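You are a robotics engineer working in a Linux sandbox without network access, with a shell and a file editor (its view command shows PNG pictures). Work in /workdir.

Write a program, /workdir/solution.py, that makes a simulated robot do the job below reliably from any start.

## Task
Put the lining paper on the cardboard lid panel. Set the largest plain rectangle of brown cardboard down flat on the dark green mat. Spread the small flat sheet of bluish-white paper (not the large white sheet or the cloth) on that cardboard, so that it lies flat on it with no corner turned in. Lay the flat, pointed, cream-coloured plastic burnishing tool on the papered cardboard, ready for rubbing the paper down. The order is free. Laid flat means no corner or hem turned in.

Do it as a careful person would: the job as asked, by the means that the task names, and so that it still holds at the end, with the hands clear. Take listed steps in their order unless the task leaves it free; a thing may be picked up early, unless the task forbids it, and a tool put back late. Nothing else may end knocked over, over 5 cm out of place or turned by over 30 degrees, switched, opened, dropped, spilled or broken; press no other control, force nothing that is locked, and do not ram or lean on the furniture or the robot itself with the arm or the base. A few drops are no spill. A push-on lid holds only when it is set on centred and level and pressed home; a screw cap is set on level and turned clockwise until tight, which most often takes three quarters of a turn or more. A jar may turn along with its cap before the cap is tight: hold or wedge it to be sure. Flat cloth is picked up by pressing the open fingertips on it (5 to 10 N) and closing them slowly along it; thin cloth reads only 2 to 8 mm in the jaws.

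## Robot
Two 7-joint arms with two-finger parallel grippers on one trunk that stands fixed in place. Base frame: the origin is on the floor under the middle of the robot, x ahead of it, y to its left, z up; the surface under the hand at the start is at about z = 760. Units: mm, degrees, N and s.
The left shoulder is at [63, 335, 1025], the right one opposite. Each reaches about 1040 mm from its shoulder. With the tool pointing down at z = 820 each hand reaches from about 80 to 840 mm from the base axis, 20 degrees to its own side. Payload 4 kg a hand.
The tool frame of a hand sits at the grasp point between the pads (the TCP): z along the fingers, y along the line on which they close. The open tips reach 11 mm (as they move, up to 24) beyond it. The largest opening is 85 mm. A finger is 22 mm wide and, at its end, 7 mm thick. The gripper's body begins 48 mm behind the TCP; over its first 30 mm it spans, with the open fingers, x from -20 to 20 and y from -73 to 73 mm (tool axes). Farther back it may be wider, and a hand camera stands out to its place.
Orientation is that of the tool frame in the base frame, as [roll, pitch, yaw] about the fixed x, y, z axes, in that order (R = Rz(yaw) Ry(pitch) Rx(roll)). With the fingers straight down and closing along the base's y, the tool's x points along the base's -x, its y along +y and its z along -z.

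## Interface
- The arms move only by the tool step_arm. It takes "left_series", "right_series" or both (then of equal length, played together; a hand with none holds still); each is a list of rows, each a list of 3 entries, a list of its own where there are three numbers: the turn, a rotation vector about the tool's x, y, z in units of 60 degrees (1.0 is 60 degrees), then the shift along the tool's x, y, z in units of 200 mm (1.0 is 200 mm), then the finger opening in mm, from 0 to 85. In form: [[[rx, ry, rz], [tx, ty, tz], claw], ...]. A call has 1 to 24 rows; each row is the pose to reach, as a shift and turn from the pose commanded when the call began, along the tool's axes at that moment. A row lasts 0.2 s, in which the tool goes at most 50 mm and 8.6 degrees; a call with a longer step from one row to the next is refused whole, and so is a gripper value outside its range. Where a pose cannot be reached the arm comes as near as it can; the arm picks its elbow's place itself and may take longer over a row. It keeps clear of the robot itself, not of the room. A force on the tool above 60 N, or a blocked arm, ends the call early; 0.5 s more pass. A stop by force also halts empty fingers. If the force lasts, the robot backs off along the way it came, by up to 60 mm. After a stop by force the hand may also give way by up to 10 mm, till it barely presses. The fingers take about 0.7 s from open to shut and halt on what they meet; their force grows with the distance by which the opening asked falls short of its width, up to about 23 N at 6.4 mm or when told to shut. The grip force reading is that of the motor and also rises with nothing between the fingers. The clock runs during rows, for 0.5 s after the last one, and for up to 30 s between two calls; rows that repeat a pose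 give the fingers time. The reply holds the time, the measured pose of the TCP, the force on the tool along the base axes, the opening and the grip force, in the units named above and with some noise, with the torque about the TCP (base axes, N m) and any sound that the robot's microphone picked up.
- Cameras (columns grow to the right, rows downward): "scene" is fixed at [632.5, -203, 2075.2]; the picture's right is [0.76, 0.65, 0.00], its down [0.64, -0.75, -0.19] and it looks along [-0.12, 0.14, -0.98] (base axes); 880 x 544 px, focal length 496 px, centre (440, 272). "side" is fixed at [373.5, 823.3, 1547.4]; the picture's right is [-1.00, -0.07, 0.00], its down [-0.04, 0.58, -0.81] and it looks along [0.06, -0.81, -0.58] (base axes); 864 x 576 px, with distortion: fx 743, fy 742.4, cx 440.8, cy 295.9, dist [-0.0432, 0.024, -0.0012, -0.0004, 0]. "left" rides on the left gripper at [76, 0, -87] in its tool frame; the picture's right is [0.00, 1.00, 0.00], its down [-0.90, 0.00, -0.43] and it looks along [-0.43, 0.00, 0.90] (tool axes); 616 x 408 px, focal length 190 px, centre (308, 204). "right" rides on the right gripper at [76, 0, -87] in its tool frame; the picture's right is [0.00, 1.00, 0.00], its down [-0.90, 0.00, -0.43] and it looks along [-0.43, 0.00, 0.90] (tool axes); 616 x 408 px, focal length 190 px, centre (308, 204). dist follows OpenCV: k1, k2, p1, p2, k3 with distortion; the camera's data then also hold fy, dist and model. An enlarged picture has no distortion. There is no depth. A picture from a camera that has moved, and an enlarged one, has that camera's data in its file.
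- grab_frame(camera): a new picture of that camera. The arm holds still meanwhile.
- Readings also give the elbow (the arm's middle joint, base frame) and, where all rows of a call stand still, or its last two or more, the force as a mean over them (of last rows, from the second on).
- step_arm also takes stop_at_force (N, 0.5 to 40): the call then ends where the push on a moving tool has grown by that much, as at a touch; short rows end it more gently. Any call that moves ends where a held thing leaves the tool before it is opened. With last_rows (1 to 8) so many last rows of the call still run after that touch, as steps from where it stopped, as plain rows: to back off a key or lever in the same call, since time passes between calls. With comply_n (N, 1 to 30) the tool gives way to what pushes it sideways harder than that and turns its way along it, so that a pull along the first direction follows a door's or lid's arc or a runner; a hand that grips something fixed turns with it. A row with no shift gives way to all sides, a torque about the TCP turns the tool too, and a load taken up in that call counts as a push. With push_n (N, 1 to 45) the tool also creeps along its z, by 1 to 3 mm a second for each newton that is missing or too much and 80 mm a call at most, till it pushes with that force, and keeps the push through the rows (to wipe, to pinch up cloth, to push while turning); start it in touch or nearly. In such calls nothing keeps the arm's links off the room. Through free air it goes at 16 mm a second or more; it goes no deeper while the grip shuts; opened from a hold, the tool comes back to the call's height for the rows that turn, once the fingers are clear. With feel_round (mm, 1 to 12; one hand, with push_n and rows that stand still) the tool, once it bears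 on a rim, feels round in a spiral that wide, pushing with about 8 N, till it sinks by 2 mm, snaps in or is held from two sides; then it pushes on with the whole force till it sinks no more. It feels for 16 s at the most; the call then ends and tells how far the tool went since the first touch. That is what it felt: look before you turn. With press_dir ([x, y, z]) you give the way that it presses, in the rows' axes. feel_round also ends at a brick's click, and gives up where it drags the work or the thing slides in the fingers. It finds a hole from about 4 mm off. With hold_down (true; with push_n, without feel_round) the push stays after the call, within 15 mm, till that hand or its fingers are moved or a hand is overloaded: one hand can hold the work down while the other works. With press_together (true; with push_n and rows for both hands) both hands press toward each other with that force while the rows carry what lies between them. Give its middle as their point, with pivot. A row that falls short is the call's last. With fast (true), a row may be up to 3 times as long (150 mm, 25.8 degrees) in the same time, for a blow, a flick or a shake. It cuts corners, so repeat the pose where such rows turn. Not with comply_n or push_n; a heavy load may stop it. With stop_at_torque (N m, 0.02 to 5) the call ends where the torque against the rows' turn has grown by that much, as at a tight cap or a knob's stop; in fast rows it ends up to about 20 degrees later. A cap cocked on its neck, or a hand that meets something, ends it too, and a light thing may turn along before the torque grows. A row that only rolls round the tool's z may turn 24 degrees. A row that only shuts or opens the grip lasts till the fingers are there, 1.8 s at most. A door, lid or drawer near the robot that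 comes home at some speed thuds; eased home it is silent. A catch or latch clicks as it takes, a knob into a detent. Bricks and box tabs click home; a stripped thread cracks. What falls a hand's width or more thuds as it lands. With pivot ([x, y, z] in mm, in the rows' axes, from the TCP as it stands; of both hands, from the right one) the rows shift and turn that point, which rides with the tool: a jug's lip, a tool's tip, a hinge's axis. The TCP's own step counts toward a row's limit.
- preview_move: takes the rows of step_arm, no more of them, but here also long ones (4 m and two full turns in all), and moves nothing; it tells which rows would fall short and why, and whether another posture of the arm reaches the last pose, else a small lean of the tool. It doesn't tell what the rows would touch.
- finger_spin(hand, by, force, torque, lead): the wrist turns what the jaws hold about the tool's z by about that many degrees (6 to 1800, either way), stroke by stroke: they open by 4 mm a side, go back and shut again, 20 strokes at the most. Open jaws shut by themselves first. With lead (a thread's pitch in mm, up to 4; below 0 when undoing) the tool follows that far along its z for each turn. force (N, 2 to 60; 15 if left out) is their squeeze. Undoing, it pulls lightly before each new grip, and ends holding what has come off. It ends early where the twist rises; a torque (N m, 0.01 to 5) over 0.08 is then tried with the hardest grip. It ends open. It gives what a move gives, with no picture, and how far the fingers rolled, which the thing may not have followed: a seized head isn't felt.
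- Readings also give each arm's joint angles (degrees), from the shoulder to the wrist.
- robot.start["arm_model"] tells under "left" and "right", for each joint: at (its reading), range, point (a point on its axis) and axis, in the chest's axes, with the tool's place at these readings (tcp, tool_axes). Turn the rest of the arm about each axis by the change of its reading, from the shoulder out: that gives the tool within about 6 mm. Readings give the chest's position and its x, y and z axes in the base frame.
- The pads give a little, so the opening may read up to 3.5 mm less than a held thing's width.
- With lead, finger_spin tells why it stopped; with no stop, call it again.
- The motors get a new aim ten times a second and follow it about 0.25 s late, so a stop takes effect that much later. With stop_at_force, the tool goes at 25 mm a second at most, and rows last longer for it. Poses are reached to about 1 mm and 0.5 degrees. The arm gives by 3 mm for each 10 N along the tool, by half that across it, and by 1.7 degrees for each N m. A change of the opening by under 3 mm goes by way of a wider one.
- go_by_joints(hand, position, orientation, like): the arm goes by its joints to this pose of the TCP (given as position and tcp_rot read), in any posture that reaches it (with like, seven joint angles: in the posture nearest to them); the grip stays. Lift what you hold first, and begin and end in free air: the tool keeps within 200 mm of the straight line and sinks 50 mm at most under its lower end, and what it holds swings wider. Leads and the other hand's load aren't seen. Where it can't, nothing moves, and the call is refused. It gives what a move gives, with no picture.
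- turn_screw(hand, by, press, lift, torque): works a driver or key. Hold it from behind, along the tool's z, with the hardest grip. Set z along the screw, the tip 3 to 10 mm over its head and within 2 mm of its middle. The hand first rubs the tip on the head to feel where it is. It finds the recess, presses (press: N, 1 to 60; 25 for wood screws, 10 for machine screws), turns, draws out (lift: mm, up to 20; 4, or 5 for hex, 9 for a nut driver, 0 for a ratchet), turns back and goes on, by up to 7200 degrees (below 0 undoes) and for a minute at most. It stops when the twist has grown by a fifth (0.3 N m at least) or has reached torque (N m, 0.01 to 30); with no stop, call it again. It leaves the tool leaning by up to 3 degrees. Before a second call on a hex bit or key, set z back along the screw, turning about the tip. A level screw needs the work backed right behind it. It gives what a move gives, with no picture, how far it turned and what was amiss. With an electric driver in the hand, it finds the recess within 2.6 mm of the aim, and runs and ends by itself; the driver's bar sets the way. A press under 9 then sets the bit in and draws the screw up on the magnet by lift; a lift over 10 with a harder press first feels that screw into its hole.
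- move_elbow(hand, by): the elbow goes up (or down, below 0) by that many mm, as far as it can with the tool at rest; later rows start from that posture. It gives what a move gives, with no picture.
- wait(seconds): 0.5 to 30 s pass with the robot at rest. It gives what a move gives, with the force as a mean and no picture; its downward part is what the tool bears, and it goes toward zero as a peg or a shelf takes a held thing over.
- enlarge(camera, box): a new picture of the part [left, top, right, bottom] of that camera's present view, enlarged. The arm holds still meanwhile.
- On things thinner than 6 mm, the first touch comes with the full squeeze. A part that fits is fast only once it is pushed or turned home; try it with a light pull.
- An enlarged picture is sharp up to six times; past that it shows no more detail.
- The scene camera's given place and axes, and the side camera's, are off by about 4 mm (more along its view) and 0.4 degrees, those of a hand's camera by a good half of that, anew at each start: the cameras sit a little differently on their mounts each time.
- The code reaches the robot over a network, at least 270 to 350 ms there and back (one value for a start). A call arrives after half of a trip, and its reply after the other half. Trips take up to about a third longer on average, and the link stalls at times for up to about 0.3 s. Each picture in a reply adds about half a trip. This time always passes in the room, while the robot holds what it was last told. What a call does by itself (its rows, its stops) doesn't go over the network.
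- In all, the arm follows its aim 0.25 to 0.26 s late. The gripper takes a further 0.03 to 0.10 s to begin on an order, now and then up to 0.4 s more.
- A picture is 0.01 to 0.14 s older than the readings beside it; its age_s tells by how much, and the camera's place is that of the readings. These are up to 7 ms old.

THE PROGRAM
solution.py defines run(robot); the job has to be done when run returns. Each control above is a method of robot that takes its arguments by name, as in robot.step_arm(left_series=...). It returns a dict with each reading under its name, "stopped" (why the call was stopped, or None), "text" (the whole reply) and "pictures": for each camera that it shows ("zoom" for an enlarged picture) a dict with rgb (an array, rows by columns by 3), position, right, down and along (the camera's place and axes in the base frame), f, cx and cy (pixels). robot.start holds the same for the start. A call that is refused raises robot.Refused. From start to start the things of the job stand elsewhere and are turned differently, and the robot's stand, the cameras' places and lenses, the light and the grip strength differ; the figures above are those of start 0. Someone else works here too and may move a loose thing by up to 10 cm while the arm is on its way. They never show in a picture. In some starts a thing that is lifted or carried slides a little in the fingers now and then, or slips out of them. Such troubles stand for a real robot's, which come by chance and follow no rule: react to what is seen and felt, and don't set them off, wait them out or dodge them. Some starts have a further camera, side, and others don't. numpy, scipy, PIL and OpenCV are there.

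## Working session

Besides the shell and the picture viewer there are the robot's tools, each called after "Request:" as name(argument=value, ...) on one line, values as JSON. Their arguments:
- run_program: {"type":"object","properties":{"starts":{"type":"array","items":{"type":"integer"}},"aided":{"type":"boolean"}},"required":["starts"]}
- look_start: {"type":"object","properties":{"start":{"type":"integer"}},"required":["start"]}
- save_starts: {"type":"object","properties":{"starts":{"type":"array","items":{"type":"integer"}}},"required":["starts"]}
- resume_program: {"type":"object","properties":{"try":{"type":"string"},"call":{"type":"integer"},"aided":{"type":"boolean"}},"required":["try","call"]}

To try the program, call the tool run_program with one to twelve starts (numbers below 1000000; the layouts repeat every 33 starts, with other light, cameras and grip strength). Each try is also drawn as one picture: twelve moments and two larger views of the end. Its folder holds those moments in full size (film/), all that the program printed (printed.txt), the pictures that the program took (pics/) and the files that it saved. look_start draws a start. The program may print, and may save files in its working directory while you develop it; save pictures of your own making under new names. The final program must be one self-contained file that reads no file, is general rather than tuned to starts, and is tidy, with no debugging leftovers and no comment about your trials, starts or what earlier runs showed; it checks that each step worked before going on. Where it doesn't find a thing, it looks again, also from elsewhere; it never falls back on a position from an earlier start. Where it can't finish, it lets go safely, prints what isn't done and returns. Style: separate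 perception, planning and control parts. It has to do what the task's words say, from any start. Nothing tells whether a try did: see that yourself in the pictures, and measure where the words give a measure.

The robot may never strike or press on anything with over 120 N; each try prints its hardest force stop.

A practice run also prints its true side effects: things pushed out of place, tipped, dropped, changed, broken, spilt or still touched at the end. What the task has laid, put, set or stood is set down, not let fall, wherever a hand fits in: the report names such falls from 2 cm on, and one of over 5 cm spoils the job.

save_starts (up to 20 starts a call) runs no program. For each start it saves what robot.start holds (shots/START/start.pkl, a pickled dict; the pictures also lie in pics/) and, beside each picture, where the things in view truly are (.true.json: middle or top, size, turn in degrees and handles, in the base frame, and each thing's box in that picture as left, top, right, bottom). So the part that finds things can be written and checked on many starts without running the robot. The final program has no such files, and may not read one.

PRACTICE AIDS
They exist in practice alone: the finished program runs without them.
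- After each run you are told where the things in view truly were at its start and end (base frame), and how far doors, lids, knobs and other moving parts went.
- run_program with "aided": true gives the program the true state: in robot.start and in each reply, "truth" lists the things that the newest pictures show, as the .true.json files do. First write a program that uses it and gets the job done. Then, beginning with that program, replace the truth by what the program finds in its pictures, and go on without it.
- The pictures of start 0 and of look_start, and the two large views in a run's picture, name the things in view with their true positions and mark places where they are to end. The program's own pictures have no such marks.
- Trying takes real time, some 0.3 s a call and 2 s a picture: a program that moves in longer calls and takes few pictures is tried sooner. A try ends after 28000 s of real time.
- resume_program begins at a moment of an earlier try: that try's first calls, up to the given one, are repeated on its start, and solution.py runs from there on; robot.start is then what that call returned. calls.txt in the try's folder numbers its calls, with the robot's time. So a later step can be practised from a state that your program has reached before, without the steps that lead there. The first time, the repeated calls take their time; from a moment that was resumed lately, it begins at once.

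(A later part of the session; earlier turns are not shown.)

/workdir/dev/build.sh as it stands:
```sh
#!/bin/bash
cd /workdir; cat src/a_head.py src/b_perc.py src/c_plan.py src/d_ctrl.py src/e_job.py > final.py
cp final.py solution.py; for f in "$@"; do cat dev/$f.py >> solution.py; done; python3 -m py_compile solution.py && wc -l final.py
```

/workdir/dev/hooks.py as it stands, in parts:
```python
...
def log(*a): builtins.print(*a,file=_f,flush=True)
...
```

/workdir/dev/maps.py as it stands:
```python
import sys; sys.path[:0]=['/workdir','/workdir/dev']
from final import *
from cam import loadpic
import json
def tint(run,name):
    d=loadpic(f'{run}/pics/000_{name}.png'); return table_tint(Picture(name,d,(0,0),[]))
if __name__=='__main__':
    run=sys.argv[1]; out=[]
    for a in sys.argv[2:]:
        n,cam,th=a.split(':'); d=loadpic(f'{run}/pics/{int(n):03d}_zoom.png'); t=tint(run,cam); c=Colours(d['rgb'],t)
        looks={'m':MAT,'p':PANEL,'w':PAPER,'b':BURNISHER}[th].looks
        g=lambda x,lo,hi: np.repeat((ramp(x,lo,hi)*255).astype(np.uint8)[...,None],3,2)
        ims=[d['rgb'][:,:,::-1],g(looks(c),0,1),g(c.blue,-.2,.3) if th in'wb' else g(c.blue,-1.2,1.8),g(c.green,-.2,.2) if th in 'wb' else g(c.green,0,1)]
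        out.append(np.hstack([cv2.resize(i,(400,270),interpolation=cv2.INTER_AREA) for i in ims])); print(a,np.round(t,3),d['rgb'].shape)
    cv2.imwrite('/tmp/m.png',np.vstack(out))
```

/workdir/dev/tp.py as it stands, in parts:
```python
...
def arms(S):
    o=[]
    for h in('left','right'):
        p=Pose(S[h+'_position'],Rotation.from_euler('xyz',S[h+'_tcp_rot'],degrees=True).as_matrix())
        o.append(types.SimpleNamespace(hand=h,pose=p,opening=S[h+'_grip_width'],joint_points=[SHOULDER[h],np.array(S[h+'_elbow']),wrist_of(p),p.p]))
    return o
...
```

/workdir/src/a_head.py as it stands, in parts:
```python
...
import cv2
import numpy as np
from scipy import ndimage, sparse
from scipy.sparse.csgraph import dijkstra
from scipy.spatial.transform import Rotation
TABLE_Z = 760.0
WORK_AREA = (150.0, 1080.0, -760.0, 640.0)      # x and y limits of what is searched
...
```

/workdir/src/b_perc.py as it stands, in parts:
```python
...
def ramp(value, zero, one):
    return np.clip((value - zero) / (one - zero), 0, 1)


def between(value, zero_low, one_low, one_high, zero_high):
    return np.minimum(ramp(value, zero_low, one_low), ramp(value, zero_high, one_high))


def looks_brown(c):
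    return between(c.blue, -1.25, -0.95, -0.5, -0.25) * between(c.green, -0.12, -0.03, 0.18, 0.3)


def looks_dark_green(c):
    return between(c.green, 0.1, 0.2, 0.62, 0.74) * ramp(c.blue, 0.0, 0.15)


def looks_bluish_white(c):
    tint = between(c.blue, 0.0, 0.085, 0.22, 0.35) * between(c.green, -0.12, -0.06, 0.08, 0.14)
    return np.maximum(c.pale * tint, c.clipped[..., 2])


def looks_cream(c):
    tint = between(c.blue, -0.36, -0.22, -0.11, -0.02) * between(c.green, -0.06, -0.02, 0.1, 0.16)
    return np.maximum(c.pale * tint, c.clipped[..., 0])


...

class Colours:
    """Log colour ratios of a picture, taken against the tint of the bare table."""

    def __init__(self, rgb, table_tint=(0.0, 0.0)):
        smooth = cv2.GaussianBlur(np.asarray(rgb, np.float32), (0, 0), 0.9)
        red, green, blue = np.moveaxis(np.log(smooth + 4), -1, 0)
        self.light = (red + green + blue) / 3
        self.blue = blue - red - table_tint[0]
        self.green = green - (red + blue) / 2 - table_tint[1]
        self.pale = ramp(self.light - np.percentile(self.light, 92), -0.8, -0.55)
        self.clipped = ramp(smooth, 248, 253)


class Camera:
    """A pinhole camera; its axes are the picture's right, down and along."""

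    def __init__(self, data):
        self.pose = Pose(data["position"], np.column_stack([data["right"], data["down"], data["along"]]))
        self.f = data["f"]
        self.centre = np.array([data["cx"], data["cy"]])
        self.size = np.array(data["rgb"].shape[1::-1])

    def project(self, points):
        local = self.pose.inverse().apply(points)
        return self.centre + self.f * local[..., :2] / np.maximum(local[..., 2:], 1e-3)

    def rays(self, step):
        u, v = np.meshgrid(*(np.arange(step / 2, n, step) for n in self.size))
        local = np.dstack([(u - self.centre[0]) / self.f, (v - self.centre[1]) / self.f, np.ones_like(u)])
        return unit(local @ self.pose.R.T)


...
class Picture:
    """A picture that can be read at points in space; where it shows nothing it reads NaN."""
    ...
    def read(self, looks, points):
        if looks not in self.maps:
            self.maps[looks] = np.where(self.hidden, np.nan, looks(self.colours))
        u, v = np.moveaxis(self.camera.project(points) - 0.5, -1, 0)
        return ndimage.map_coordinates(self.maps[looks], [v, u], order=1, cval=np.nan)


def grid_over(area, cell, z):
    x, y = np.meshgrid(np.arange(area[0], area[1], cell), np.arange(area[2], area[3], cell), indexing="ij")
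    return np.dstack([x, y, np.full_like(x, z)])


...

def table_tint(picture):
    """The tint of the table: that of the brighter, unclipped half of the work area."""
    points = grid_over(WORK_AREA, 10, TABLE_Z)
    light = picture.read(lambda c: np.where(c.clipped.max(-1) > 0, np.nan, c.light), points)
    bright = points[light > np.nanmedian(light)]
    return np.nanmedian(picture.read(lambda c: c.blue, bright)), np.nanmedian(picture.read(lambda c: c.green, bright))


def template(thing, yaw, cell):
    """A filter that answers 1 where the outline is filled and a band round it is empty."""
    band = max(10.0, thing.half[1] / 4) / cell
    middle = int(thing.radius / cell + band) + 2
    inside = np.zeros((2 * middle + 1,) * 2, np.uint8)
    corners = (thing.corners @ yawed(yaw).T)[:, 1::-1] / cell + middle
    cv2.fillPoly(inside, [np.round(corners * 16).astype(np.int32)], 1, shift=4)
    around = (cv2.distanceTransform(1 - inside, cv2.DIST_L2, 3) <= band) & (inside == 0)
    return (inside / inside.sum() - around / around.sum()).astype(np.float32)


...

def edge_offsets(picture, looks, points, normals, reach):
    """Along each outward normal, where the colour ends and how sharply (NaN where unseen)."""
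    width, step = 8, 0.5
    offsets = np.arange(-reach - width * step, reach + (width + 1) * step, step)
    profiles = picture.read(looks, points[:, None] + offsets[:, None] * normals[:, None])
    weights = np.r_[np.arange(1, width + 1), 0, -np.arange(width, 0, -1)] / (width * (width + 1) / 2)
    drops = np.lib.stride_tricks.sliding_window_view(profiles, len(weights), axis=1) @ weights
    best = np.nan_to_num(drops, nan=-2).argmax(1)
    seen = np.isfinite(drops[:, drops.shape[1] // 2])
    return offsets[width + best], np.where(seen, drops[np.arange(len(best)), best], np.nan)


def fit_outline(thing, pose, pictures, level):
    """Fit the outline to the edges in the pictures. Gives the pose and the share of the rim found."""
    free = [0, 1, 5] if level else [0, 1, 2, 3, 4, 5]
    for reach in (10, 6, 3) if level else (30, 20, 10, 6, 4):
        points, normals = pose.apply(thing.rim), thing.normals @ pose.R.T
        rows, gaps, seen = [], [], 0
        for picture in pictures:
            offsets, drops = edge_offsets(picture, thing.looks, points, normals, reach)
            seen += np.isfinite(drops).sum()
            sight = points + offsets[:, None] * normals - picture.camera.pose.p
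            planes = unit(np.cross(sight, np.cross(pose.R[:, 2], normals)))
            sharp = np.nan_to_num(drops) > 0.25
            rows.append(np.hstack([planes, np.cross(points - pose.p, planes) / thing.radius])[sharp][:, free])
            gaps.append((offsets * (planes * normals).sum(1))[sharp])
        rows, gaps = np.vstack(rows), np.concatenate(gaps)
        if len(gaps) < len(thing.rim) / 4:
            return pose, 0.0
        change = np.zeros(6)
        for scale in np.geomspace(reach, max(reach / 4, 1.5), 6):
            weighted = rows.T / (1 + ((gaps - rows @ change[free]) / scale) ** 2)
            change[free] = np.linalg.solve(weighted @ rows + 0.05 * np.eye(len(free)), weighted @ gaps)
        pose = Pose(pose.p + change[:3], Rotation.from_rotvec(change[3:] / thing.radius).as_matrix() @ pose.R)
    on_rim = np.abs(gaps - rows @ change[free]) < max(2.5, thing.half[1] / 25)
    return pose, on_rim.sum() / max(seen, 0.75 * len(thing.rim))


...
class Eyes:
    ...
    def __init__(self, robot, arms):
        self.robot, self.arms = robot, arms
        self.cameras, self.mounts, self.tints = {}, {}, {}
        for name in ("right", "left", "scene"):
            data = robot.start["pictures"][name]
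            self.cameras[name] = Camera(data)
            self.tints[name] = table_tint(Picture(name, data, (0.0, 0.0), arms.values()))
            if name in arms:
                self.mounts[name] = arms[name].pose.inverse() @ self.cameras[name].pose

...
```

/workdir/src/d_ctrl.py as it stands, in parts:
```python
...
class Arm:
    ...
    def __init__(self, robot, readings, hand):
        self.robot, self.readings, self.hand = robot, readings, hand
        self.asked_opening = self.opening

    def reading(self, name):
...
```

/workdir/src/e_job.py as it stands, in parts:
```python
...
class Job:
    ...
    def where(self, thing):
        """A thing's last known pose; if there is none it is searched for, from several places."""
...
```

```bash
cd /workdir && python3 - <<'E'
import re
p='src/b_perc.py'; s=open(p).read()
s=s.replace('''    return between(c.green, 0.1, 0.2, 0.62, 0.74) * ramp(c.blue, 0.0, 0.15)
''','''    return between(c.green_over_red, 0.04, 0.12, 0.35, 0.44) * ramp(c.green, 0.08, 0.16) * ramp(c.blue, 0.0, 0.15)
''')
s=s.replace("np.maximum(c.pale * tint, c.clipped[..., 2])","np.maximum(c.pale * tint, c.glaring * ramp(c.blue, -0.14, -0.08))")
s=s.replace("np.maximum(c.pale * tint, c.clipped[..., 0])","np.maximum(c.pale * tint, c.glaring * ramp(c.blue, 0.04, -0.02))")
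a=s.index('class Colours:'); b=s.index('class Camera:')
s=s[:a]+'''class Colours:
    """Log colour ratios of a picture, taken against the tint of the bare table."""

    def __init__(self, rgb, table_tint):
        smooth = cv2.GaussianBlur(np.asarray(rgb, np.float32), (0, 0), 0.9)
        red, green, blue = np.moveaxis(np.log(smooth + 4) - np.float32(table_tint), -1, 0)
        red_clips, green_clips, blue_clips = np.moveaxis(smooth > 250, -1, 0)
        self.light = (red + green + blue) / 3
        self.blue = np.select([green_clips, blue_clips, red_clips],
                              [blue - red, 2 * (green - red), 2 * (blue - green)], blue - red)
        self.green = green - (red + blue) / 2
        self.clipped, self.glaring = red_clips | green_clips | blue_clips, green_clips
        white = np.percentile(self.light, 95)
        self.pale = ramp(self.light - white, -0.8, -0.55)
        self.green_over_red = np.exp(green - white) - np.exp(red - white)


'''+s[b:]
a=s.index('def table_tint'); b=s.index('def template')
s=s[:a]+'''def table_tint(picture):
    """The table's log red, green and blue: those of the brighter, unclipped half of the work area."""
    points = grid_over(WORK_AREA, 10, TABLE_Z)
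    light = picture.read(lambda c: np.where(c.clipped, np.nan, c.light), points)
    bright = points[light > np.nanmedian(light)]
    blue, green = (np.nanmedian(picture.read(ratio, bright)) for ratio in (lambda c: c.blue, lambda c: c.green))
    return -blue / 2, green, blue / 2


'''+s[b:]
s=s.replace("Picture(name, data, (0.0, 0.0), arms.values())","Picture(name, data, (0, 0, 0), arms.values())")
a=s.index('def edge_offsets'); b=s.index('def fit_outline')
s=s[:a]+'''def edge_offsets(picture, looks, points, normals, reach):
    """Along each outward normal, where the colour ends and how sharply (NaN where unseen)."""
    width, step = 8, 0.5
    offsets = np.arange(-reach - width * step, reach + (width + 1) * step, step)
    spots = points[:, None] + offsets[:, None] * normals[:, None]
    colour, light = (sliding_window_view(picture.read(cue, spots), 2 * width + 1, axis=1) for cue in (looks, lightness))
    weights = np.r_[np.arange(1, width + 1), 0, -np.arange(width, 0, -1)] / (width * (width + 1) / 2)
    dimming = np.tanh(np.maximum(light @ weights, 0) / 0.1) * colour[..., :width].mean(-1)
    drops = colour @ weights + 0.7 * dimming
    best = np.nan_to_num(drops, nan=-2).argmax(1)
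    seen = np.isfinite(drops[:, drops.shape[1] // 2])
    return offsets[width + best], np.where(seen, drops[np.arange(len(best)), best], np.nan)


'''+s[b:]
s=s.replace('''def looks_brown(c):''','''def lightness(c):
    return c.light


def looks_brown(c):''')
open(p,'w').write(s)
p='src/a_head.py'; s=open(p).read()
s=s.replace("import numpy as np\n","import numpy as np\nfrom numpy.lib.stride_tricks import sliding_window_view\n")
open(p,'w').write(s)
p='src/d_ctrl.py'; s=open(p).read()
s=s.replace("self.asked_opening = self.opening\n","self.asked_opening = min(self.opening, 85.0)\n")
open(p,'w').write(s)
E
sed -i 's/(0,0),\[\]/(0,0,0),[]/' dev/maps.py; dev/build.sh hooks; python3 dev/maps.py runs/012_start14 8:right:w 18:right:w 28:right:w 4:right:m 6:scene:m; cat dev/tp.py
```

```text
1157 final.py
8:right:w [-0.066 -0.03   0.066] (408, 616, 3)
18:right:w [-0.066 -0.03   0.066] (408, 616, 3)
28:right:w [-0.066 -0.03   0.066] (408, 616, 3)
4:right:m [-0.066 -0.03   0.066] (408, 616, 3)
6:scene:m [-0.084 -0.028  0.084] (544, 880, 3)
import sys,time,types; sys.path.insert(0,'dev')
from cam import load,loadpic
from col import truth
exec(open('src/a_head.py').read()+open('src/b_perc.py').read())
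np.set_printoptions(precision=1,suppress=True,linewidth=170)
def arms(S):
    o=[]
    for h in('left','right'):
        p=Pose(S[h+'_position'],Rotation.from_euler('xyz',S[h+'_tcp_rot'],degrees=True).as_matrix())
        o.append(types.SimpleNamespace(hand=h,pose=p,opening=S[h+'_grip_width'],joint_points=[SHOULDER[h],np.array(S[h+'_elbow']),wrist_of(p),p.p]))
    return o
def pics(s):
    S=load(s); A=arms(S); P=[]
    for n in('right','left','scene'):
        t=table_tint(Picture(n,S['pictures'][n],(0,0),A)); P.append(Picture(n,S['pictures'][n],t,A))
    return P
if __name__=='__main__':
  for s in map(int,sys.argv[1:]):
    t0=time.time(); P=pics(s); T=truth(s); o=[]
    for th,nm,hs in((MAT,'craft mat',[764]),(PANEL,'lid panel',np.arange(764,1000,35)),(PAPER,'lining paper',[761]),(BURNISHER,'burnisher',[765])):
        c=match_outline(th,P,WORK_AREA,hs,1 if th is PANEL else 2)
        if not c: o.append(th.name+' NONE'); continue
        p,sup=fit_outline(th,c[0],P[:2] if th is not MAT else P,th is not PANEL)
        o.append(f"{th.name[:3]}{len(c)} {p.p-T[nm]['centre']} {wrap(p.yaw-T[nm].get('yaw',90.8),th.period):.0f} s{sup:.2f}"+(f" t{np.degrees(np.arccos(p.R[2,2])):.1f}" if th is PANEL else ''))
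    e=match_table_edge(P,Pose([280,0,760]),130,400)
    print(s,*o,'edge',None if e is None else (round(e.p[0]-(T['craft mat']['centre'][0]-579),1),round(e.yaw,1)),f'{time.time()-t0:.1f}s')
```

View /tmp/m.png

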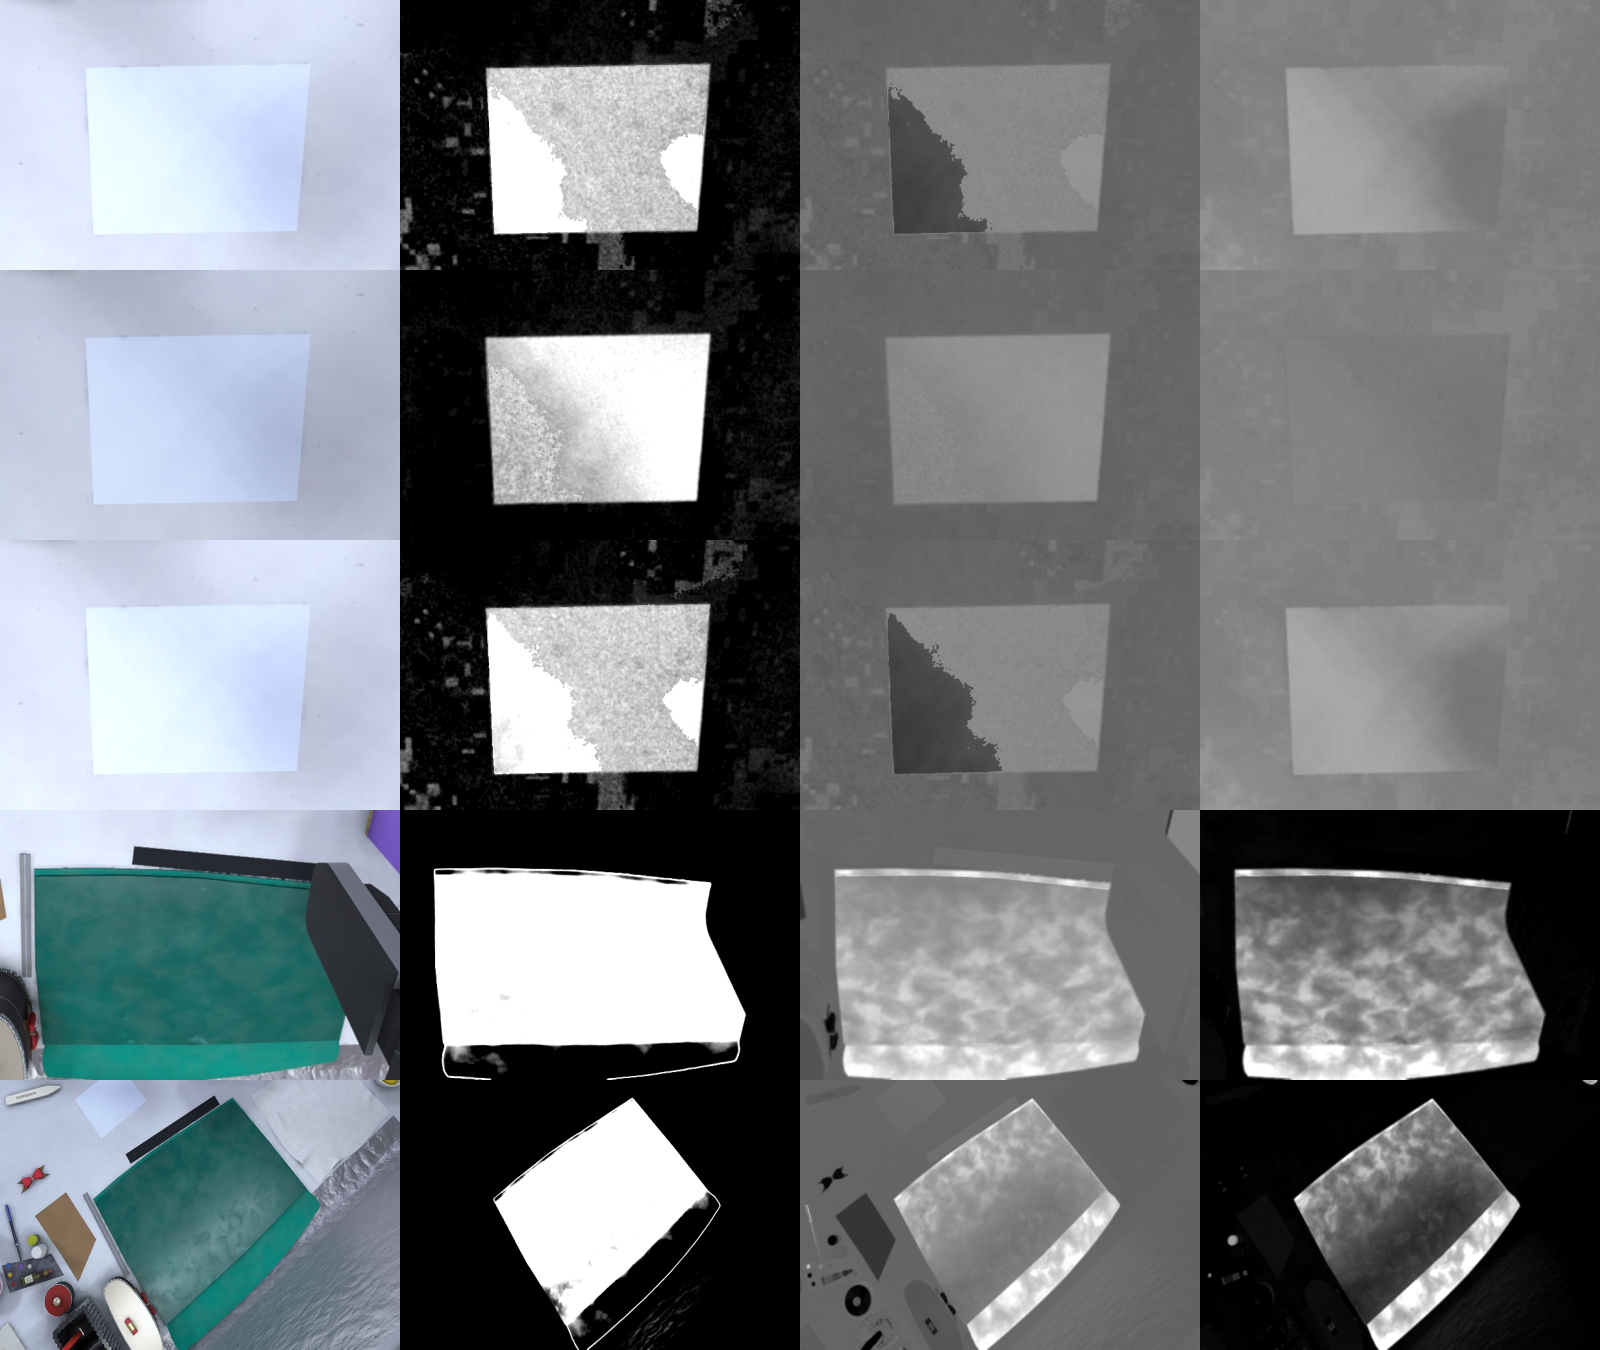

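```bash
cd /workdir && python3 - <<'E'
p='src/b_perc.py'; s=open(p).read()
s=s.replace("c.glaring * ramp(c.blue, -0.14, -0.08)","c.glaring_blue").replace("c.glaring * ramp(c.blue, 0.04, -0.02)","c.glaring_red")
s=s.replace("        self.clipped, self.glaring = red_clips | green_clips | blue_clips, green_clips\n","        self.clipped = red_clips | green_clips | blue_clips\n        self.glaring_red, self.glaring_blue = green_clips & red_clips, green_clips & blue_clips\n")
open(p,'w').write(s)
E
sed -i 's/(0,0),A/(0,0,0),A/; s/th.period/180/' dev/tp.py; dev/build.sh hooks; (python3 dev/tp.py $(seq 0 16) > /tmp/a.txt & python3 dev/tp.py $(seq 17 32) > /tmp/b.txt; wait; cat /tmp/a.txt /tmp/b.txt | tr -s ' ' | cut -c1-190)
```

```text
1158 final.py
0 mat2 [-12.6 -4. 0. ] 2 s0.80 pan1 [-0.8 2. 0.6] 0 s1.00 t10.6 pap1 [ 0.4 -0. 1. ] 0 s0.70 bur2 [-2.1 -0.1 1. ] -0 s0.45 edge (np.float64(-4.0), -0.5) 4.4s
1 mat2 [-12.8 -2.2 0. ] 2 s0.84 pan1 [ 4.8 0.3 -1.5] -0 s0.98 t9.2 pap1 [ 2.9 -0.2 1. ] -0 s1.00 bur2 [1.5 4.2 1. ] -1 s0.98 edge (np.float64(3.0), 0.0) 4.1s
2 mat1 [4. 5.5 0. ] 3 s0.66 pan1 [2.2 1.4 0.9] -1 s0.86 t11.9 pap1 [4.9 2. 1. ] -0 s0.71 bur2 [0.5 0.8 1. ] -1 s0.98 edge (np.float64(3.0), 0.0) 4.4s
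3 mat2 [-14. 5.1 0. ] 1 s0.74 pan1 [ 2.5 0.3 -3.7] -0 s0.98 t9.6 pap1 [0.3 0.5 1. ] 1 s0.45 bur2 [-1.3 2.7 1. ] -0 s0.98 edge (np.float64(0.0), 0.0) 4.4s
4 mat2 [-10.7 3.1 0. ] 1 s0.92 pan1 [ 0.4 -0.2 -0.2] 0 s0.93 t10.9 pap2 [0.2 1.3 1. ] 0 s0.89 bur2 [5.4 1.2 1. ] 0 s0.85 edge (np.float64(0.0), 0.0) 4.4s
5 mat1 [-21.2 -0.3 0. ] 0 s0.74 pan1 [ 0.6 0.4 -1.5] -0 s0.97 t10.7 pap1 [2. 1.2 1. ] 2 s0.28 bur2 [4.7 1.5 1. ] 1 s0.95 edge (np.float64(-1.0), 0.0) 4.4s
6 mat2 [-7.1 1.6 0. ] 1 s0.87 pan1 [1.8 0.8 1.2] 0 s0.98 t9.6 pap1 [2.5 0.8 1. ] -0 s1.00 bur2 [1.4 4.3 1. ] 1 s0.47 edge (np.float64(2.0), 0.0) 4.2s
7 mat2 [-11.4 3.2 0. ] 0 s0.83 pan1 [-0.5 2.7 4.2] 0 s0.96 t10.9 pap1 [-2.2 2.2 1. ] -1 s0.70 bur2 [-3.8 6.2 1. ] 0 s0.95 edge (np.float64(-4.0), 0.0) 4.6s
8 mat2 [-7.6 5.8 0. ] 0 s0.84 pan1 [ 1.3 3. -3. ] -0 s0.99 t10.3 pap2 [-1.6 4.2 1. ] 0 s0.91 bur2 [3. 3.1 1. ] -0 s0.93 edge (np.float64(0.0), 0.0) 4.5s
9 mat1 [-5.3 2.5 0. ] 0 s0.87 pan1 [ 1.9 2.2 -1.6] 0 s0.99 t10.1 pap1 [0.5 0. 1. ] 0 s0.80 bur2 [-150.3 79.6 1. ] 71 s0.67 edge (np.float64(1.0), 0.0) 4.1s
10 mat2 [-10.2 5.1 0. ] 0 s0.83 pan1 [-0.6 0.3 1.5] -1 s0.96 t10.3 pap1 [-3.8 3. 1. ] -0 s0.18 bur2 [ 0.3 -4.1 1. ] -0 s0.99 edge (np.float64(-2.0), -0.5) 4.1s
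11 mat2 [-7.2 -2.3 0. ] -0 s0.84 pan1 [ 3.9 -0.3 -2.2] -1 s0.99 t10.1 pap1 [0.9 0.9 1. ] -0 s0.98 bur2 [0.4 4.4 1. ] 0 s0.98 edge (np.float64(3.0), 0.0) 4.1s
12 mat2 [-4.6 -1.3 0. ] 1 s0.91 pan1 [ 0.9 -1. 3.8] 0 s0.94 t12.0 pap1 [4.5 0.4 1. ] 0 s0.90 bur2 [3.7 3.4 1. ] -0 s0.98 edge (np.float64(4.0), 0.0) 3.7s
13 mat1 [-5.9 -1.8 0. ] 0 s0.80 pan1 [ 2.8 1.8 -0. ] -0 s0.94 t9.8 pap1 [-0.2 0.9 1. ] -0 s0.85 bur2 [ 1.2 -5.1 1. ] -0 s0.75 edge (np.float64(1.0), 0.0) 4.3s
14 mat2 [-12.4 1.9 0. ] 1 s0.78 pan1 [-1. 1.6 1.2] 0 s0.99 t9.6 pap1 [-0.4 -0.4 1. ] 0 s0.75 bur2 [-1.9 -5. 1. ] 0 s0.96 edge (np.float64(-2.0), 0.0) 4.8s
15 mat2 [-9.4 -2.6 0. ] 1 s0.89 pan1 [-2.8 -1.6 3.2] 0 s0.87 t13.0 pap1 [1.9 0.2 1. ] -0 s0.91 bur2 [1.5 3.3 1. ] -0 s0.98 edge (np.float64(0.0), 0.0) 4.3s
16 mat2 [ 1.3 11.6 0. ] 1 s0.71 pan1 [ 1.3 -0. -1.7] -0 s0.98 t9.9 pap1 [-0.7 -0.8 1. ] 0 s0.99 bur2 [-0.3 -5.8 1. ] 0 s0.82 edge (np.float64(0.0), 0.0) 4.3s
17 mat2 [-8.5 -1.4 0. ] 0 s0.92 pan1 [ 0.9 2.6 -2.8] -0 s0.97 t9.6 pap1 [-3.7 2.1 1. ] -0 s0.29 bur2 [-3.9 5.3 1. ] -1 s0.94 edge (np.float64(-1.0), 0.0) 5.1s
18 mat2 [-11.4 6.6 0. ] 1 s0.88 pan1 [ 4. 2.6 -6.5] -0 s0.97 t9.9 pap1 [1.4 0.4 1. ] -0 s0.54 bur2 [5.3 4.9 1. ] 1 s0.94 edge (np.float64(2.0), 0.0) 4.8s
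19 mat2 [-10.6 -1. 0. ] 1 s0.79 pan1 [ 0.6 -0.4 0.3] 0 s0.98 t11.0 pap1 [0.9 1.3 1. ] -0 s0.98 bur2 [-1.6 0.7 1. ] 0 s0.96 edge (np.float64(2.0), 0.0) 4.1s
20 mat2 [-11. 16.1 0. ] 0 s0.84 pan1 [ 2.1 2.8 -4.4] -0 s1.00 t10.2 pap1 [-2.4 0.9 1. ] -0 s0.56 bur2 [-2.8 -3.7 1. ] 0 s0.60 edge (np.float64(-1.0), 0.0) 4.6s
21 mat2 [3.7 7.1 0. ] 1 s0.64 pan1 [ 0.6 0.5 -3.5] 0 s0.99 t9.1 pap2 [-1.3 -2.2 1. ] 0 s0.97 bur2 [0.6 1.1 1. ] 1 s0.96 edge (np.float64(-2.0), 0.0) 4.1s
22 mat2 [-4.1 -2.4 0. ] 1 s0.81 pan1 [-0.3 2.4 -3.2] -0 s0.89 t11.0 pap1 [1. 1.7 1. ] 0 s0.70 bur2 [-0.4 -8.3 1. ] 1 s0.91 edge (np.float64(0.0), 0.0) 4.5s
23 mat2 [-13.6 -2.3 0. ] 1 s0.72 pan1 [-1.4 -3.4 1.8] 0 s0.92 t10.9 pap1 [-1.6 -1.6 1. ] 0 s0.79 bur2 [-2.9 -5. 1. ] 1 s0.85 edge (np.float64(-2.0), 0.0) 3.9s
24 mat2 [-4. 5.6 0. ] 1 s0.88 pan1 [ 2.8 3.1 -3.4] -0 s0.94 t9.4 pap1 [ 1.6 -0.3 1. ] 0 s0.92 bur2 [-71.4 197.5 1. ] -84 s0.77 edge (np.float64(1.0), 0.0) 4.1s
25 mat2 [-4.9 -2.3 0. ] -0 s0.76 pan1 [ 6.3 3.9 -7.8] 0 s0.99 t8.6 pap1 [ 1.6 -2.3 1. ] -0 s0.72 bur2 [4.1 3.5 1. ] 0 s0.94 edge (np.float64(2.0), 0.0) 3.8s
26 mat1 [-13.1 5.1 0. ] 1 s0.83 pan1 [-1.5 2. 1.9] 0 s0.92 t10.5 pap1 [-2.2 0.9 1. ] -1 s0.69 bur2 [3.6 0.5 0. ] 0 s0.94 edge (np.float64(-3.0), 0.0) 4.2s
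27 mat2 [-12.3 2.2 0. ] 0 s0.85 pan1 [ 0.6 3. -3. ] -0 s0.99 t9.5 pap2 [-1.4 1.4 1. ] -0 s0.97 bur2 [ 0.6 -2.5 1. ] -0 s0.98 edge (np.float64(0.0), 0.0) 4.3s
28 mat2 [-9. 3.8 0. ] 1 s0.88 pan1 [ 2.8 0.8 -0.4] -0 s0.97 t9.7 pap1 [1.6 3. 1. ] -0 s0.43 bur2 [2.6 5.7 1. ] -1 s0.95 edge (np.float64(1.0), 0.0) 4.1s
29 mat2 [-4.6 -2.1 0. ] 1 s0.81 pan1 [ 6.7 -0.7 -9.2] -0 s0.99 t9.3 pap1 [ 3. -0.3 1. ] -0 s0.81 bur2 [ 2.4 -3.2 1. ] 0 s0.98 edge (np.float64(6.0), 0.0) 4.2s
30 mat1 [-0.2 8.3 0. ] 1 s0.80 pan1 [-1.8 0.6 4.1] 0 s0.93 t11.6 pap1 [-2.3 3.6 1. ] -0 s0.50 bur2 [2.5 0.8 1. ] 0 s0.98 edge (np.float64(-2.0), 0.0) 4.2s
31 mat2 [0.7 4.8 0. ] 1 s0.76 pan1 [4.3 0.9 0.6] -0 s0.89 t9.9 pap1 [-2.2 1.2 1. ] -0 s0.59 bur2 [-8.7 -2.6 1. ] 0 s0.90 edge (np.float64(4.0), 0.0) 4.4s
32 mat2 [-10.1 -6.6 0. ] 1 s0.79 pan1 [-2.7 1. 0.2] -1 s0.91 t11.5 pap2 [-1.2 0.6 1. ] 0 s0.70 bur2 [-6.3 -3.4 1. ] -0 s0.98 edge (np.float64(-3.0), 0.0) 5.1s
```

Request:
run_program(starts=[14,26], aided=true)

```text
start 14: the program ran to its end; ended at 244 s after 113 calls; force stops 0; side effects: none; picture: runs/013_start14/film.png
truly, at the start (base frame, mm): lid panel middle [469.0, 280.0, 909.0], turned 0.0 degrees; craft mat middle [779.0, -13.0, 764.0], turned -90.0 degrees; lining paper middle [460.0, -50.0, 760.0]; lid panel top [469.0, 280.0, 911.0], turned 0.0 degrees; burnisher middle [326.0, -201.0, 764.0], turned 67.0 degrees; keepsake box lid middle [497.0, 280.0, 888.0], turned to -0.0 degrees (shut 0.0, open 110.0); keepsake box middle [501.0, 280.0, 822.0], turned -90.0 degrees; keepsake box drawer middle [483.0, 280.0, 782.0], slid to -0.0 (shut 0.0, open 95.0)
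truly, at the end (base frame, mm): lid panel middle [761.0, -55.0, 767.0], turned -90.0 degrees; craft mat middle [779.0, -13.0, 764.0], turned -90.0 degrees; lining paper middle [767.0, -58.0, 769.0]; lid panel top [761.0, -55.0, 768.0], turned -90.0 degrees; burnisher middle [757.0, -74.0, 773.0], turned -131.0 degrees; straightedge middle [696.0, -239.0, 761.0], turned 174.0 degrees; foam strip middle [614.0, 37.0, 761.0], turned 84.0 degrees; desk pad middle [807.0, -12.0, 768.0], turned -90.0 degrees; glitter lid middle [871.0, -280.0, 829.0], turned -90.0 degrees; cardboard offcut middle [649.0, -309.0, 761.0], turned -90.0 degrees; white paint cap middle [632.0, -379.0, 824.0], turned 130.0 degrees; trinket box middle [871.0, -274.0, 797.0], turned -90.0 degrees; lime paint cap middle [604.0, -377.0, 806.0], turned 140.0 degrees; red lid middle [737.0, -394.0, 826.0], turned -90.0 degrees; paint bottle middle [632.0, -379.0, 793.0], turned 130.0 degrees; keepsake box lid middle [497.0, 280.0, 888.0], turned to -0.0 degrees (shut 0.0, open 110.0)
truly, parts that move: keepsake box lid turns from 0 (shut) to 110 (open) degrees: -0 at the start, -0 to -0 on the way, -0 at the end; keepsake box drawer slides from 0 (shut) to 95 (open) mm: -0 at the start, -0 to -0 on the way, 0 at the end
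Done: the panel is on the mat, the paper on the panel and the burnisher on the paper.

start 26: the program ran to its end; ended at 290 s after 146 calls; force stops 0; side effects: none; picture: runs/013_start26/film.png
truly, at the start (base frame, mm): lid panel middle [469.0, 230.0, 909.0], turned 0.0 degrees; craft mat middle [779.0, -63.0, 764.0], turned -90.0 degrees; lining paper middle [461.0, -100.0, 760.0]; lid panel top [469.0, 230.0, 911.0], turned 0.0 degrees; burnisher middle [407.0, -178.0, 765.0], turned 179.0 degrees; keepsake box lid middle [497.0, 230.0, 888.0], turned to -0.0 degrees (shut 0.0, open 110.0); keepsake box middle [501.0, 230.0, 822.0], turned -90.0 degrees
truly, at the end (base frame, mm): lid panel middle [764.0, -103.0, 767.0], turned -91.0 degrees; craft mat middle [779.0, -63.0, 764.0], turned -90.0 degrees; lining paper middle [766.0, -101.0, 769.0]; lid panel top [764.0, -103.0, 768.0], turned -91.0 degrees; burnisher middle [770.0, -99.0, 773.0], turned 47.0 degrees; foam strip middle [614.0, -13.0, 761.0], turned 84.0 degrees; desk pad middle [807.0, -62.0, 768.0], turned -90.0 degrees; straightedge middle [696.0, -289.0, 761.0], turned 174.0 degrees; glitter lid middle [871.0, -330.0, 829.0], turned -90.0 degrees; cardboard offcut middle [649.0, -359.0, 761.0], turned -90.0 degrees; white paint cap middle [632.0, -429.0, 824.0], turned 130.0 degrees; trinket box middle [871.0, -324.0, 797.0], turned -90.0 degrees; lime paint cap middle [604.0, -427.0, 806.0], turned 140.0 degrees; paint bottle middle [632.0, -429.0, 793.0], turned 130.0 degrees; red lid middle [737.0, -444.0, 826.0], turned -90.0 degrees; paint bottle middle [604.0, -427.0, 784.0], turned 140.0 degrees
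truly, parts that move: keepsake box lid turns from 0 (shut) to 110 (open) degrees: -0 at the start, -0 to -0 on the way, -0 at the end; punch lever turns from 0 (shut) to 26 (open) degrees: -0 at the start, -0 to -0 on the way, -0 at the end; keepsake box drawer slides from 0 (shut) to 95 (open) mm: -0 at the start, -0 to -0 on the way, 0 at the end
Done: the panel is on the mat, the paper on the panel and the burnisher on the paper.
```

View /workdir/runs/013_start26/film.png

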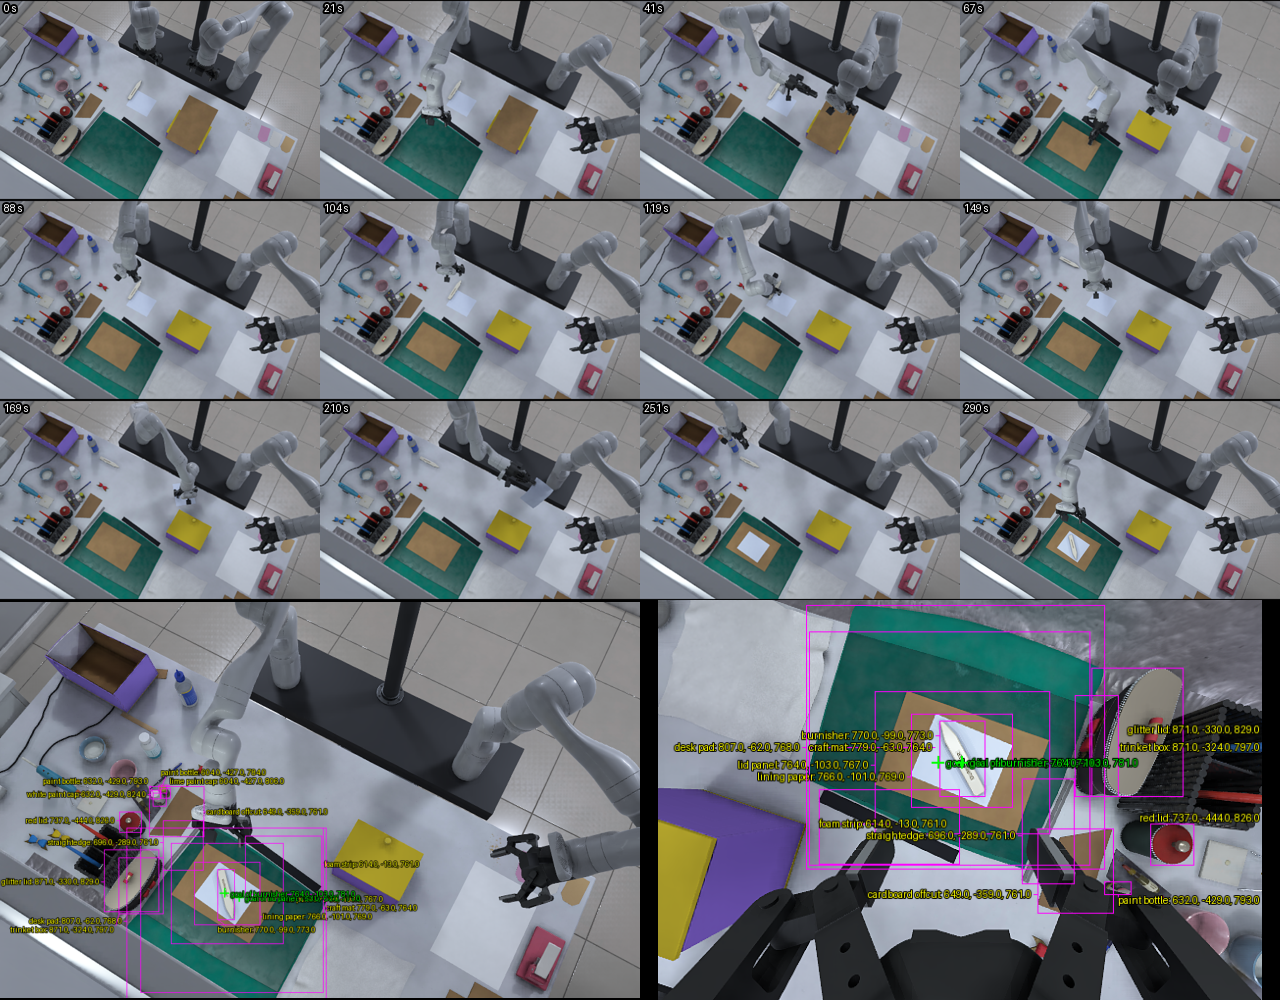

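```bash
cd /workdir && grep -E "SEE|EDGE|STOP|>>|preview" runs/013_start26/log.txt | sed -E 's/ rot=.* F=/ F=/; s/ q=.*STOP/ STOP/' | tr -s ' ' | cut -c1-170
```

```text
 4 SEE mat ['right'] sup=[0.0, 0.0] None TRUE [779.0, -63.0, 764.0] -90.0 0 None
 5 SEE mat ['left'] sup=[0.0, 0.0] None TRUE [779.0, -63.0, 764.0] -90.0 0 None
 6 SEE mat ['scene'] sup=[0.93, 0.6] [768.4 -63.8 762.5] yaw=91.4 tilt=0.0 err=[-10.6 -0.8 -1.5] dyaw=1.4 
 7 SEE panel ['right'] sup=[0.82] [466.7 234.6 908.8] yaw=-179.5 tilt=9.9 err=[-2.3 4.6 -0.2] dyaw=0.5 
 8 SEE paper ['right'] sup=[0.84] [459.1 -98.9 760.2] yaw=89.6 tilt=0.0 err=[-1.9 1.1 0.2] dyaw=0.0 
 9 SEE burnisher ['right'] sup=[1.0, 0.69] [ 409.5 -177.8 764.5] yaw=179.3 tilt=0.0 err=[-2. 0.2 -0.5] dyaw=0.3 
 12 SEE mat ['right'] sup=[0.82, 0.61] [780.3 -54.9 762.5] yaw=90.8 tilt=0.0 err=[ 1.3 8.1 -1.5] dyaw=0.8 
 18 SEE panel ['left'] sup=[1.0] [468.5 230.7 905.6] yaw=0.2 tilt=9.0 err=[-0.5 0.7 -3.4] dyaw=0.2 
 21 SEE panel ['left', 'right'] sup=[1.0] [469.3 230.4 907.9] yaw=0.2 tilt=9.4 err=[ 0.3 0.4 -1.1] dyaw=0.2 
 23 SEE panel ['left'] sup=[1.0] [468.8 230.7 905.6] yaw=0.3 tilt=9.3 err=[-0.2 0.7 -3.4] dyaw=0.3 
30 r lower_panel/touch_down t=62 p=[679.1 -21.6 820.2] F=[0.1, 0.9, -0.1] STOP stopped in row 15 (right hand): the force on the tool changed by as much as was asked; the 
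32 r slip_out/touch_down t=67 p=[685.4 -21. 800. ] F=[-0.9, -0.3, 0.8] STOP stopped in row 5 (right hand): the force on the tool changed by as much as was asked; the comm
 40 SEE mat ['right'] sup=[0.84, 0.64] [776.3 -54.7 762.5] yaw=91.5 tilt=0.0 err=[-2.7 8.3 -1.5] dyaw=1.5 
 41 SEE panel ['right'] sup=[1.0] [ 765.6 -102.2 767. ] yaw=89.1 tilt=0.0 err=[2.6 0.8 0. ] dyaw=0.1 
 44 SEE paper ['right'] sup=[0.84] [462.8 -98.4 760.2] yaw=89.3 tilt=0.0 err=[1.8 1.6 0.2] dyaw=0.0 
 51 SEE burnisher ['right'] sup=[1.0, 0.84] [ 412.2 -178.1 764.5] yaw=179.3 tilt=0.0 err=[ 0.7 -0. -0.5] dyaw=0.3 
 53 SEE burnisher ['right'] sup=[1.0, 0.79] [ 412.9 -177.4 764.5] yaw=179.3 tilt=0.0 err=[ 1.4 0.7 -0.5] dyaw=0.3 
57 preview every row is in reach
 59 SEE burnisher ['right'] sup=[1.0, 0.82] [ 408.8 -176.9 764.5] yaw=179.3 tilt=0.0 err=[-2.7 1.2 -0.5] dyaw=0.3 
 61 SEE burnisher ['right'] sup=[0.95, 0.75] [ 409.4 -177.1 764.5] yaw=179.3 tilt=0.0 err=[-2.1 0.9 -0.5] dyaw=0.3 
63 r move_burnisher/touch_down t=118 p=[ 409.5 -177.3 784.2] F=[-0.5, -0.3, -0.5] STOP stopped in row 6 (right hand): the force on the tool changed by as much as was aske
69 r move_burnisher/touch_down t=133 p=[ 329.1 -419.9 787.2] F=[0.2, -0.5, 0.3] STOP stopped in row 12 (right hand): the force on the tool changed by as much as was asked
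 74 SEE burnisher ['right'] sup=[1.0, 0.84] [ 330.8 -422.1 764.5] yaw=90.1 tilt=0.0 err=[1.8 0.4 0.5] dyaw=0.1 
 77 SEE paper ['right'] sup=[1.0] [462.4 -99.5 760.2] yaw=89.8 tilt=0.0 err=[1.4 0.5 0.2] dyaw=0.0 
 84 SEE burnisher ['right'] sup=[] None TRUE [329.0, -418.0, 764.0] 90.0 0 None
 85 SEE burnisher ['left'] sup=[1.0, 0.87] [ 330.8 -423.7 764.5] yaw=89.7 tilt=0.0 err=[ 1.8 -1.2 0.5] dyaw=-0.3 
88 r drag/touch_down t=162 p=[461.3 -83.8 777.1] F=[-0.7, -0.4, 0.1] STOP stopped in row 8 (right hand): the force on the tool changed by as much as was asked; the comman
 94 SEE paper ['right'] sup=[0.75] [219.6 258.1 760.2] yaw=-0.1 tilt=0.0 err=[ 2.6 -0.9 1.2] dyaw=0.0 
 EDGE [197. 0. 760.] 0.0 -> [202. 258.1 760. ] 0.0
 109 SEE panel ['left'] sup=[1.0] [ 763. -101.4 767. ] yaw=89.3 tilt=0.0 err=[-0. 1.6 0. ] dyaw=0.3 
114 r slip_out/touch_down t=230 p=[713.8 -61.3 803.6] F=[0.4, 0.4, 0.9] STOP stopped in row 5 (right hand): the force on the tool changed by as much as was asked; the com
 120 SEE panel ['right'] sup=[1.0] [ 765.8 -102.1 767. ] yaw=89.1 tilt=0.0 err=[1.8 0.9 0. ] dyaw=0.1 
 121 SEE paper ['right'] sup=[1.0] [ 769.6 -100.3 769.2] yaw=85.8 tilt=0.0 err=[1.6 0.7 0.2] dyaw=0.0 
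 123 SEE burnisher ['right'] sup=[1.0, 0.84] [ 330.5 -422. 764.5] yaw=90.1 tilt=0.0 err=[1.5 0.5 0.5] dyaw=0.1 
127 preview every row is in reach
 129 SEE burnisher ['right'] sup=[1.0, 0.77] [ 329.7 -418.9 764.5] yaw=90.0 tilt=0.0 err=[0.7 3.6 0.5] dyaw=-0.0 
 131 SEE burnisher ['right'] sup=[0.9, 0.75] [ 329.7 -419.2 764.5] yaw=90.0 tilt=0.0 err=[0.7 3.3 0.5] dyaw=0.0 
133 r move_burnisher/touch_down t=265 p=[ 330. -421.3 783.6] F=[0.9, 0.7, -0.3] STOP stopped in row 5 (right hand): the force on the tool changed by as much as was asked;
139 r move_burnisher/touch_down t=282 p=[ 769.1 -100.4 795.6] F=[0.1, 0.3, 0.3] STOP stopped in row 12 (right hand): the force on the tool changed by as much as was asked
 144 SEE panel ['right'] sup=[1.0] [ 765.6 -102.2 767. ] yaw=89.1 tilt=0.0 err=[1.6 0.8 0. ] dyaw=0.1 
 145 SEE paper ['right'] sup=[1.0] [ 768.4 -100.7 769.2] yaw=85.9 tilt=0.0 err=[2.4 0.3 0.2] dyaw=0.0 
 146 SEE burnisher ['right'] sup=[1.0, 0.74] [ 769.4 -101.3 774. ] yaw=46.7 tilt=0.0 err=[2.5 1. 1. ] dyaw=-0.3 
>> Done: the panel is on the mat, the paper on the panel and the burnisher on the paper.
```

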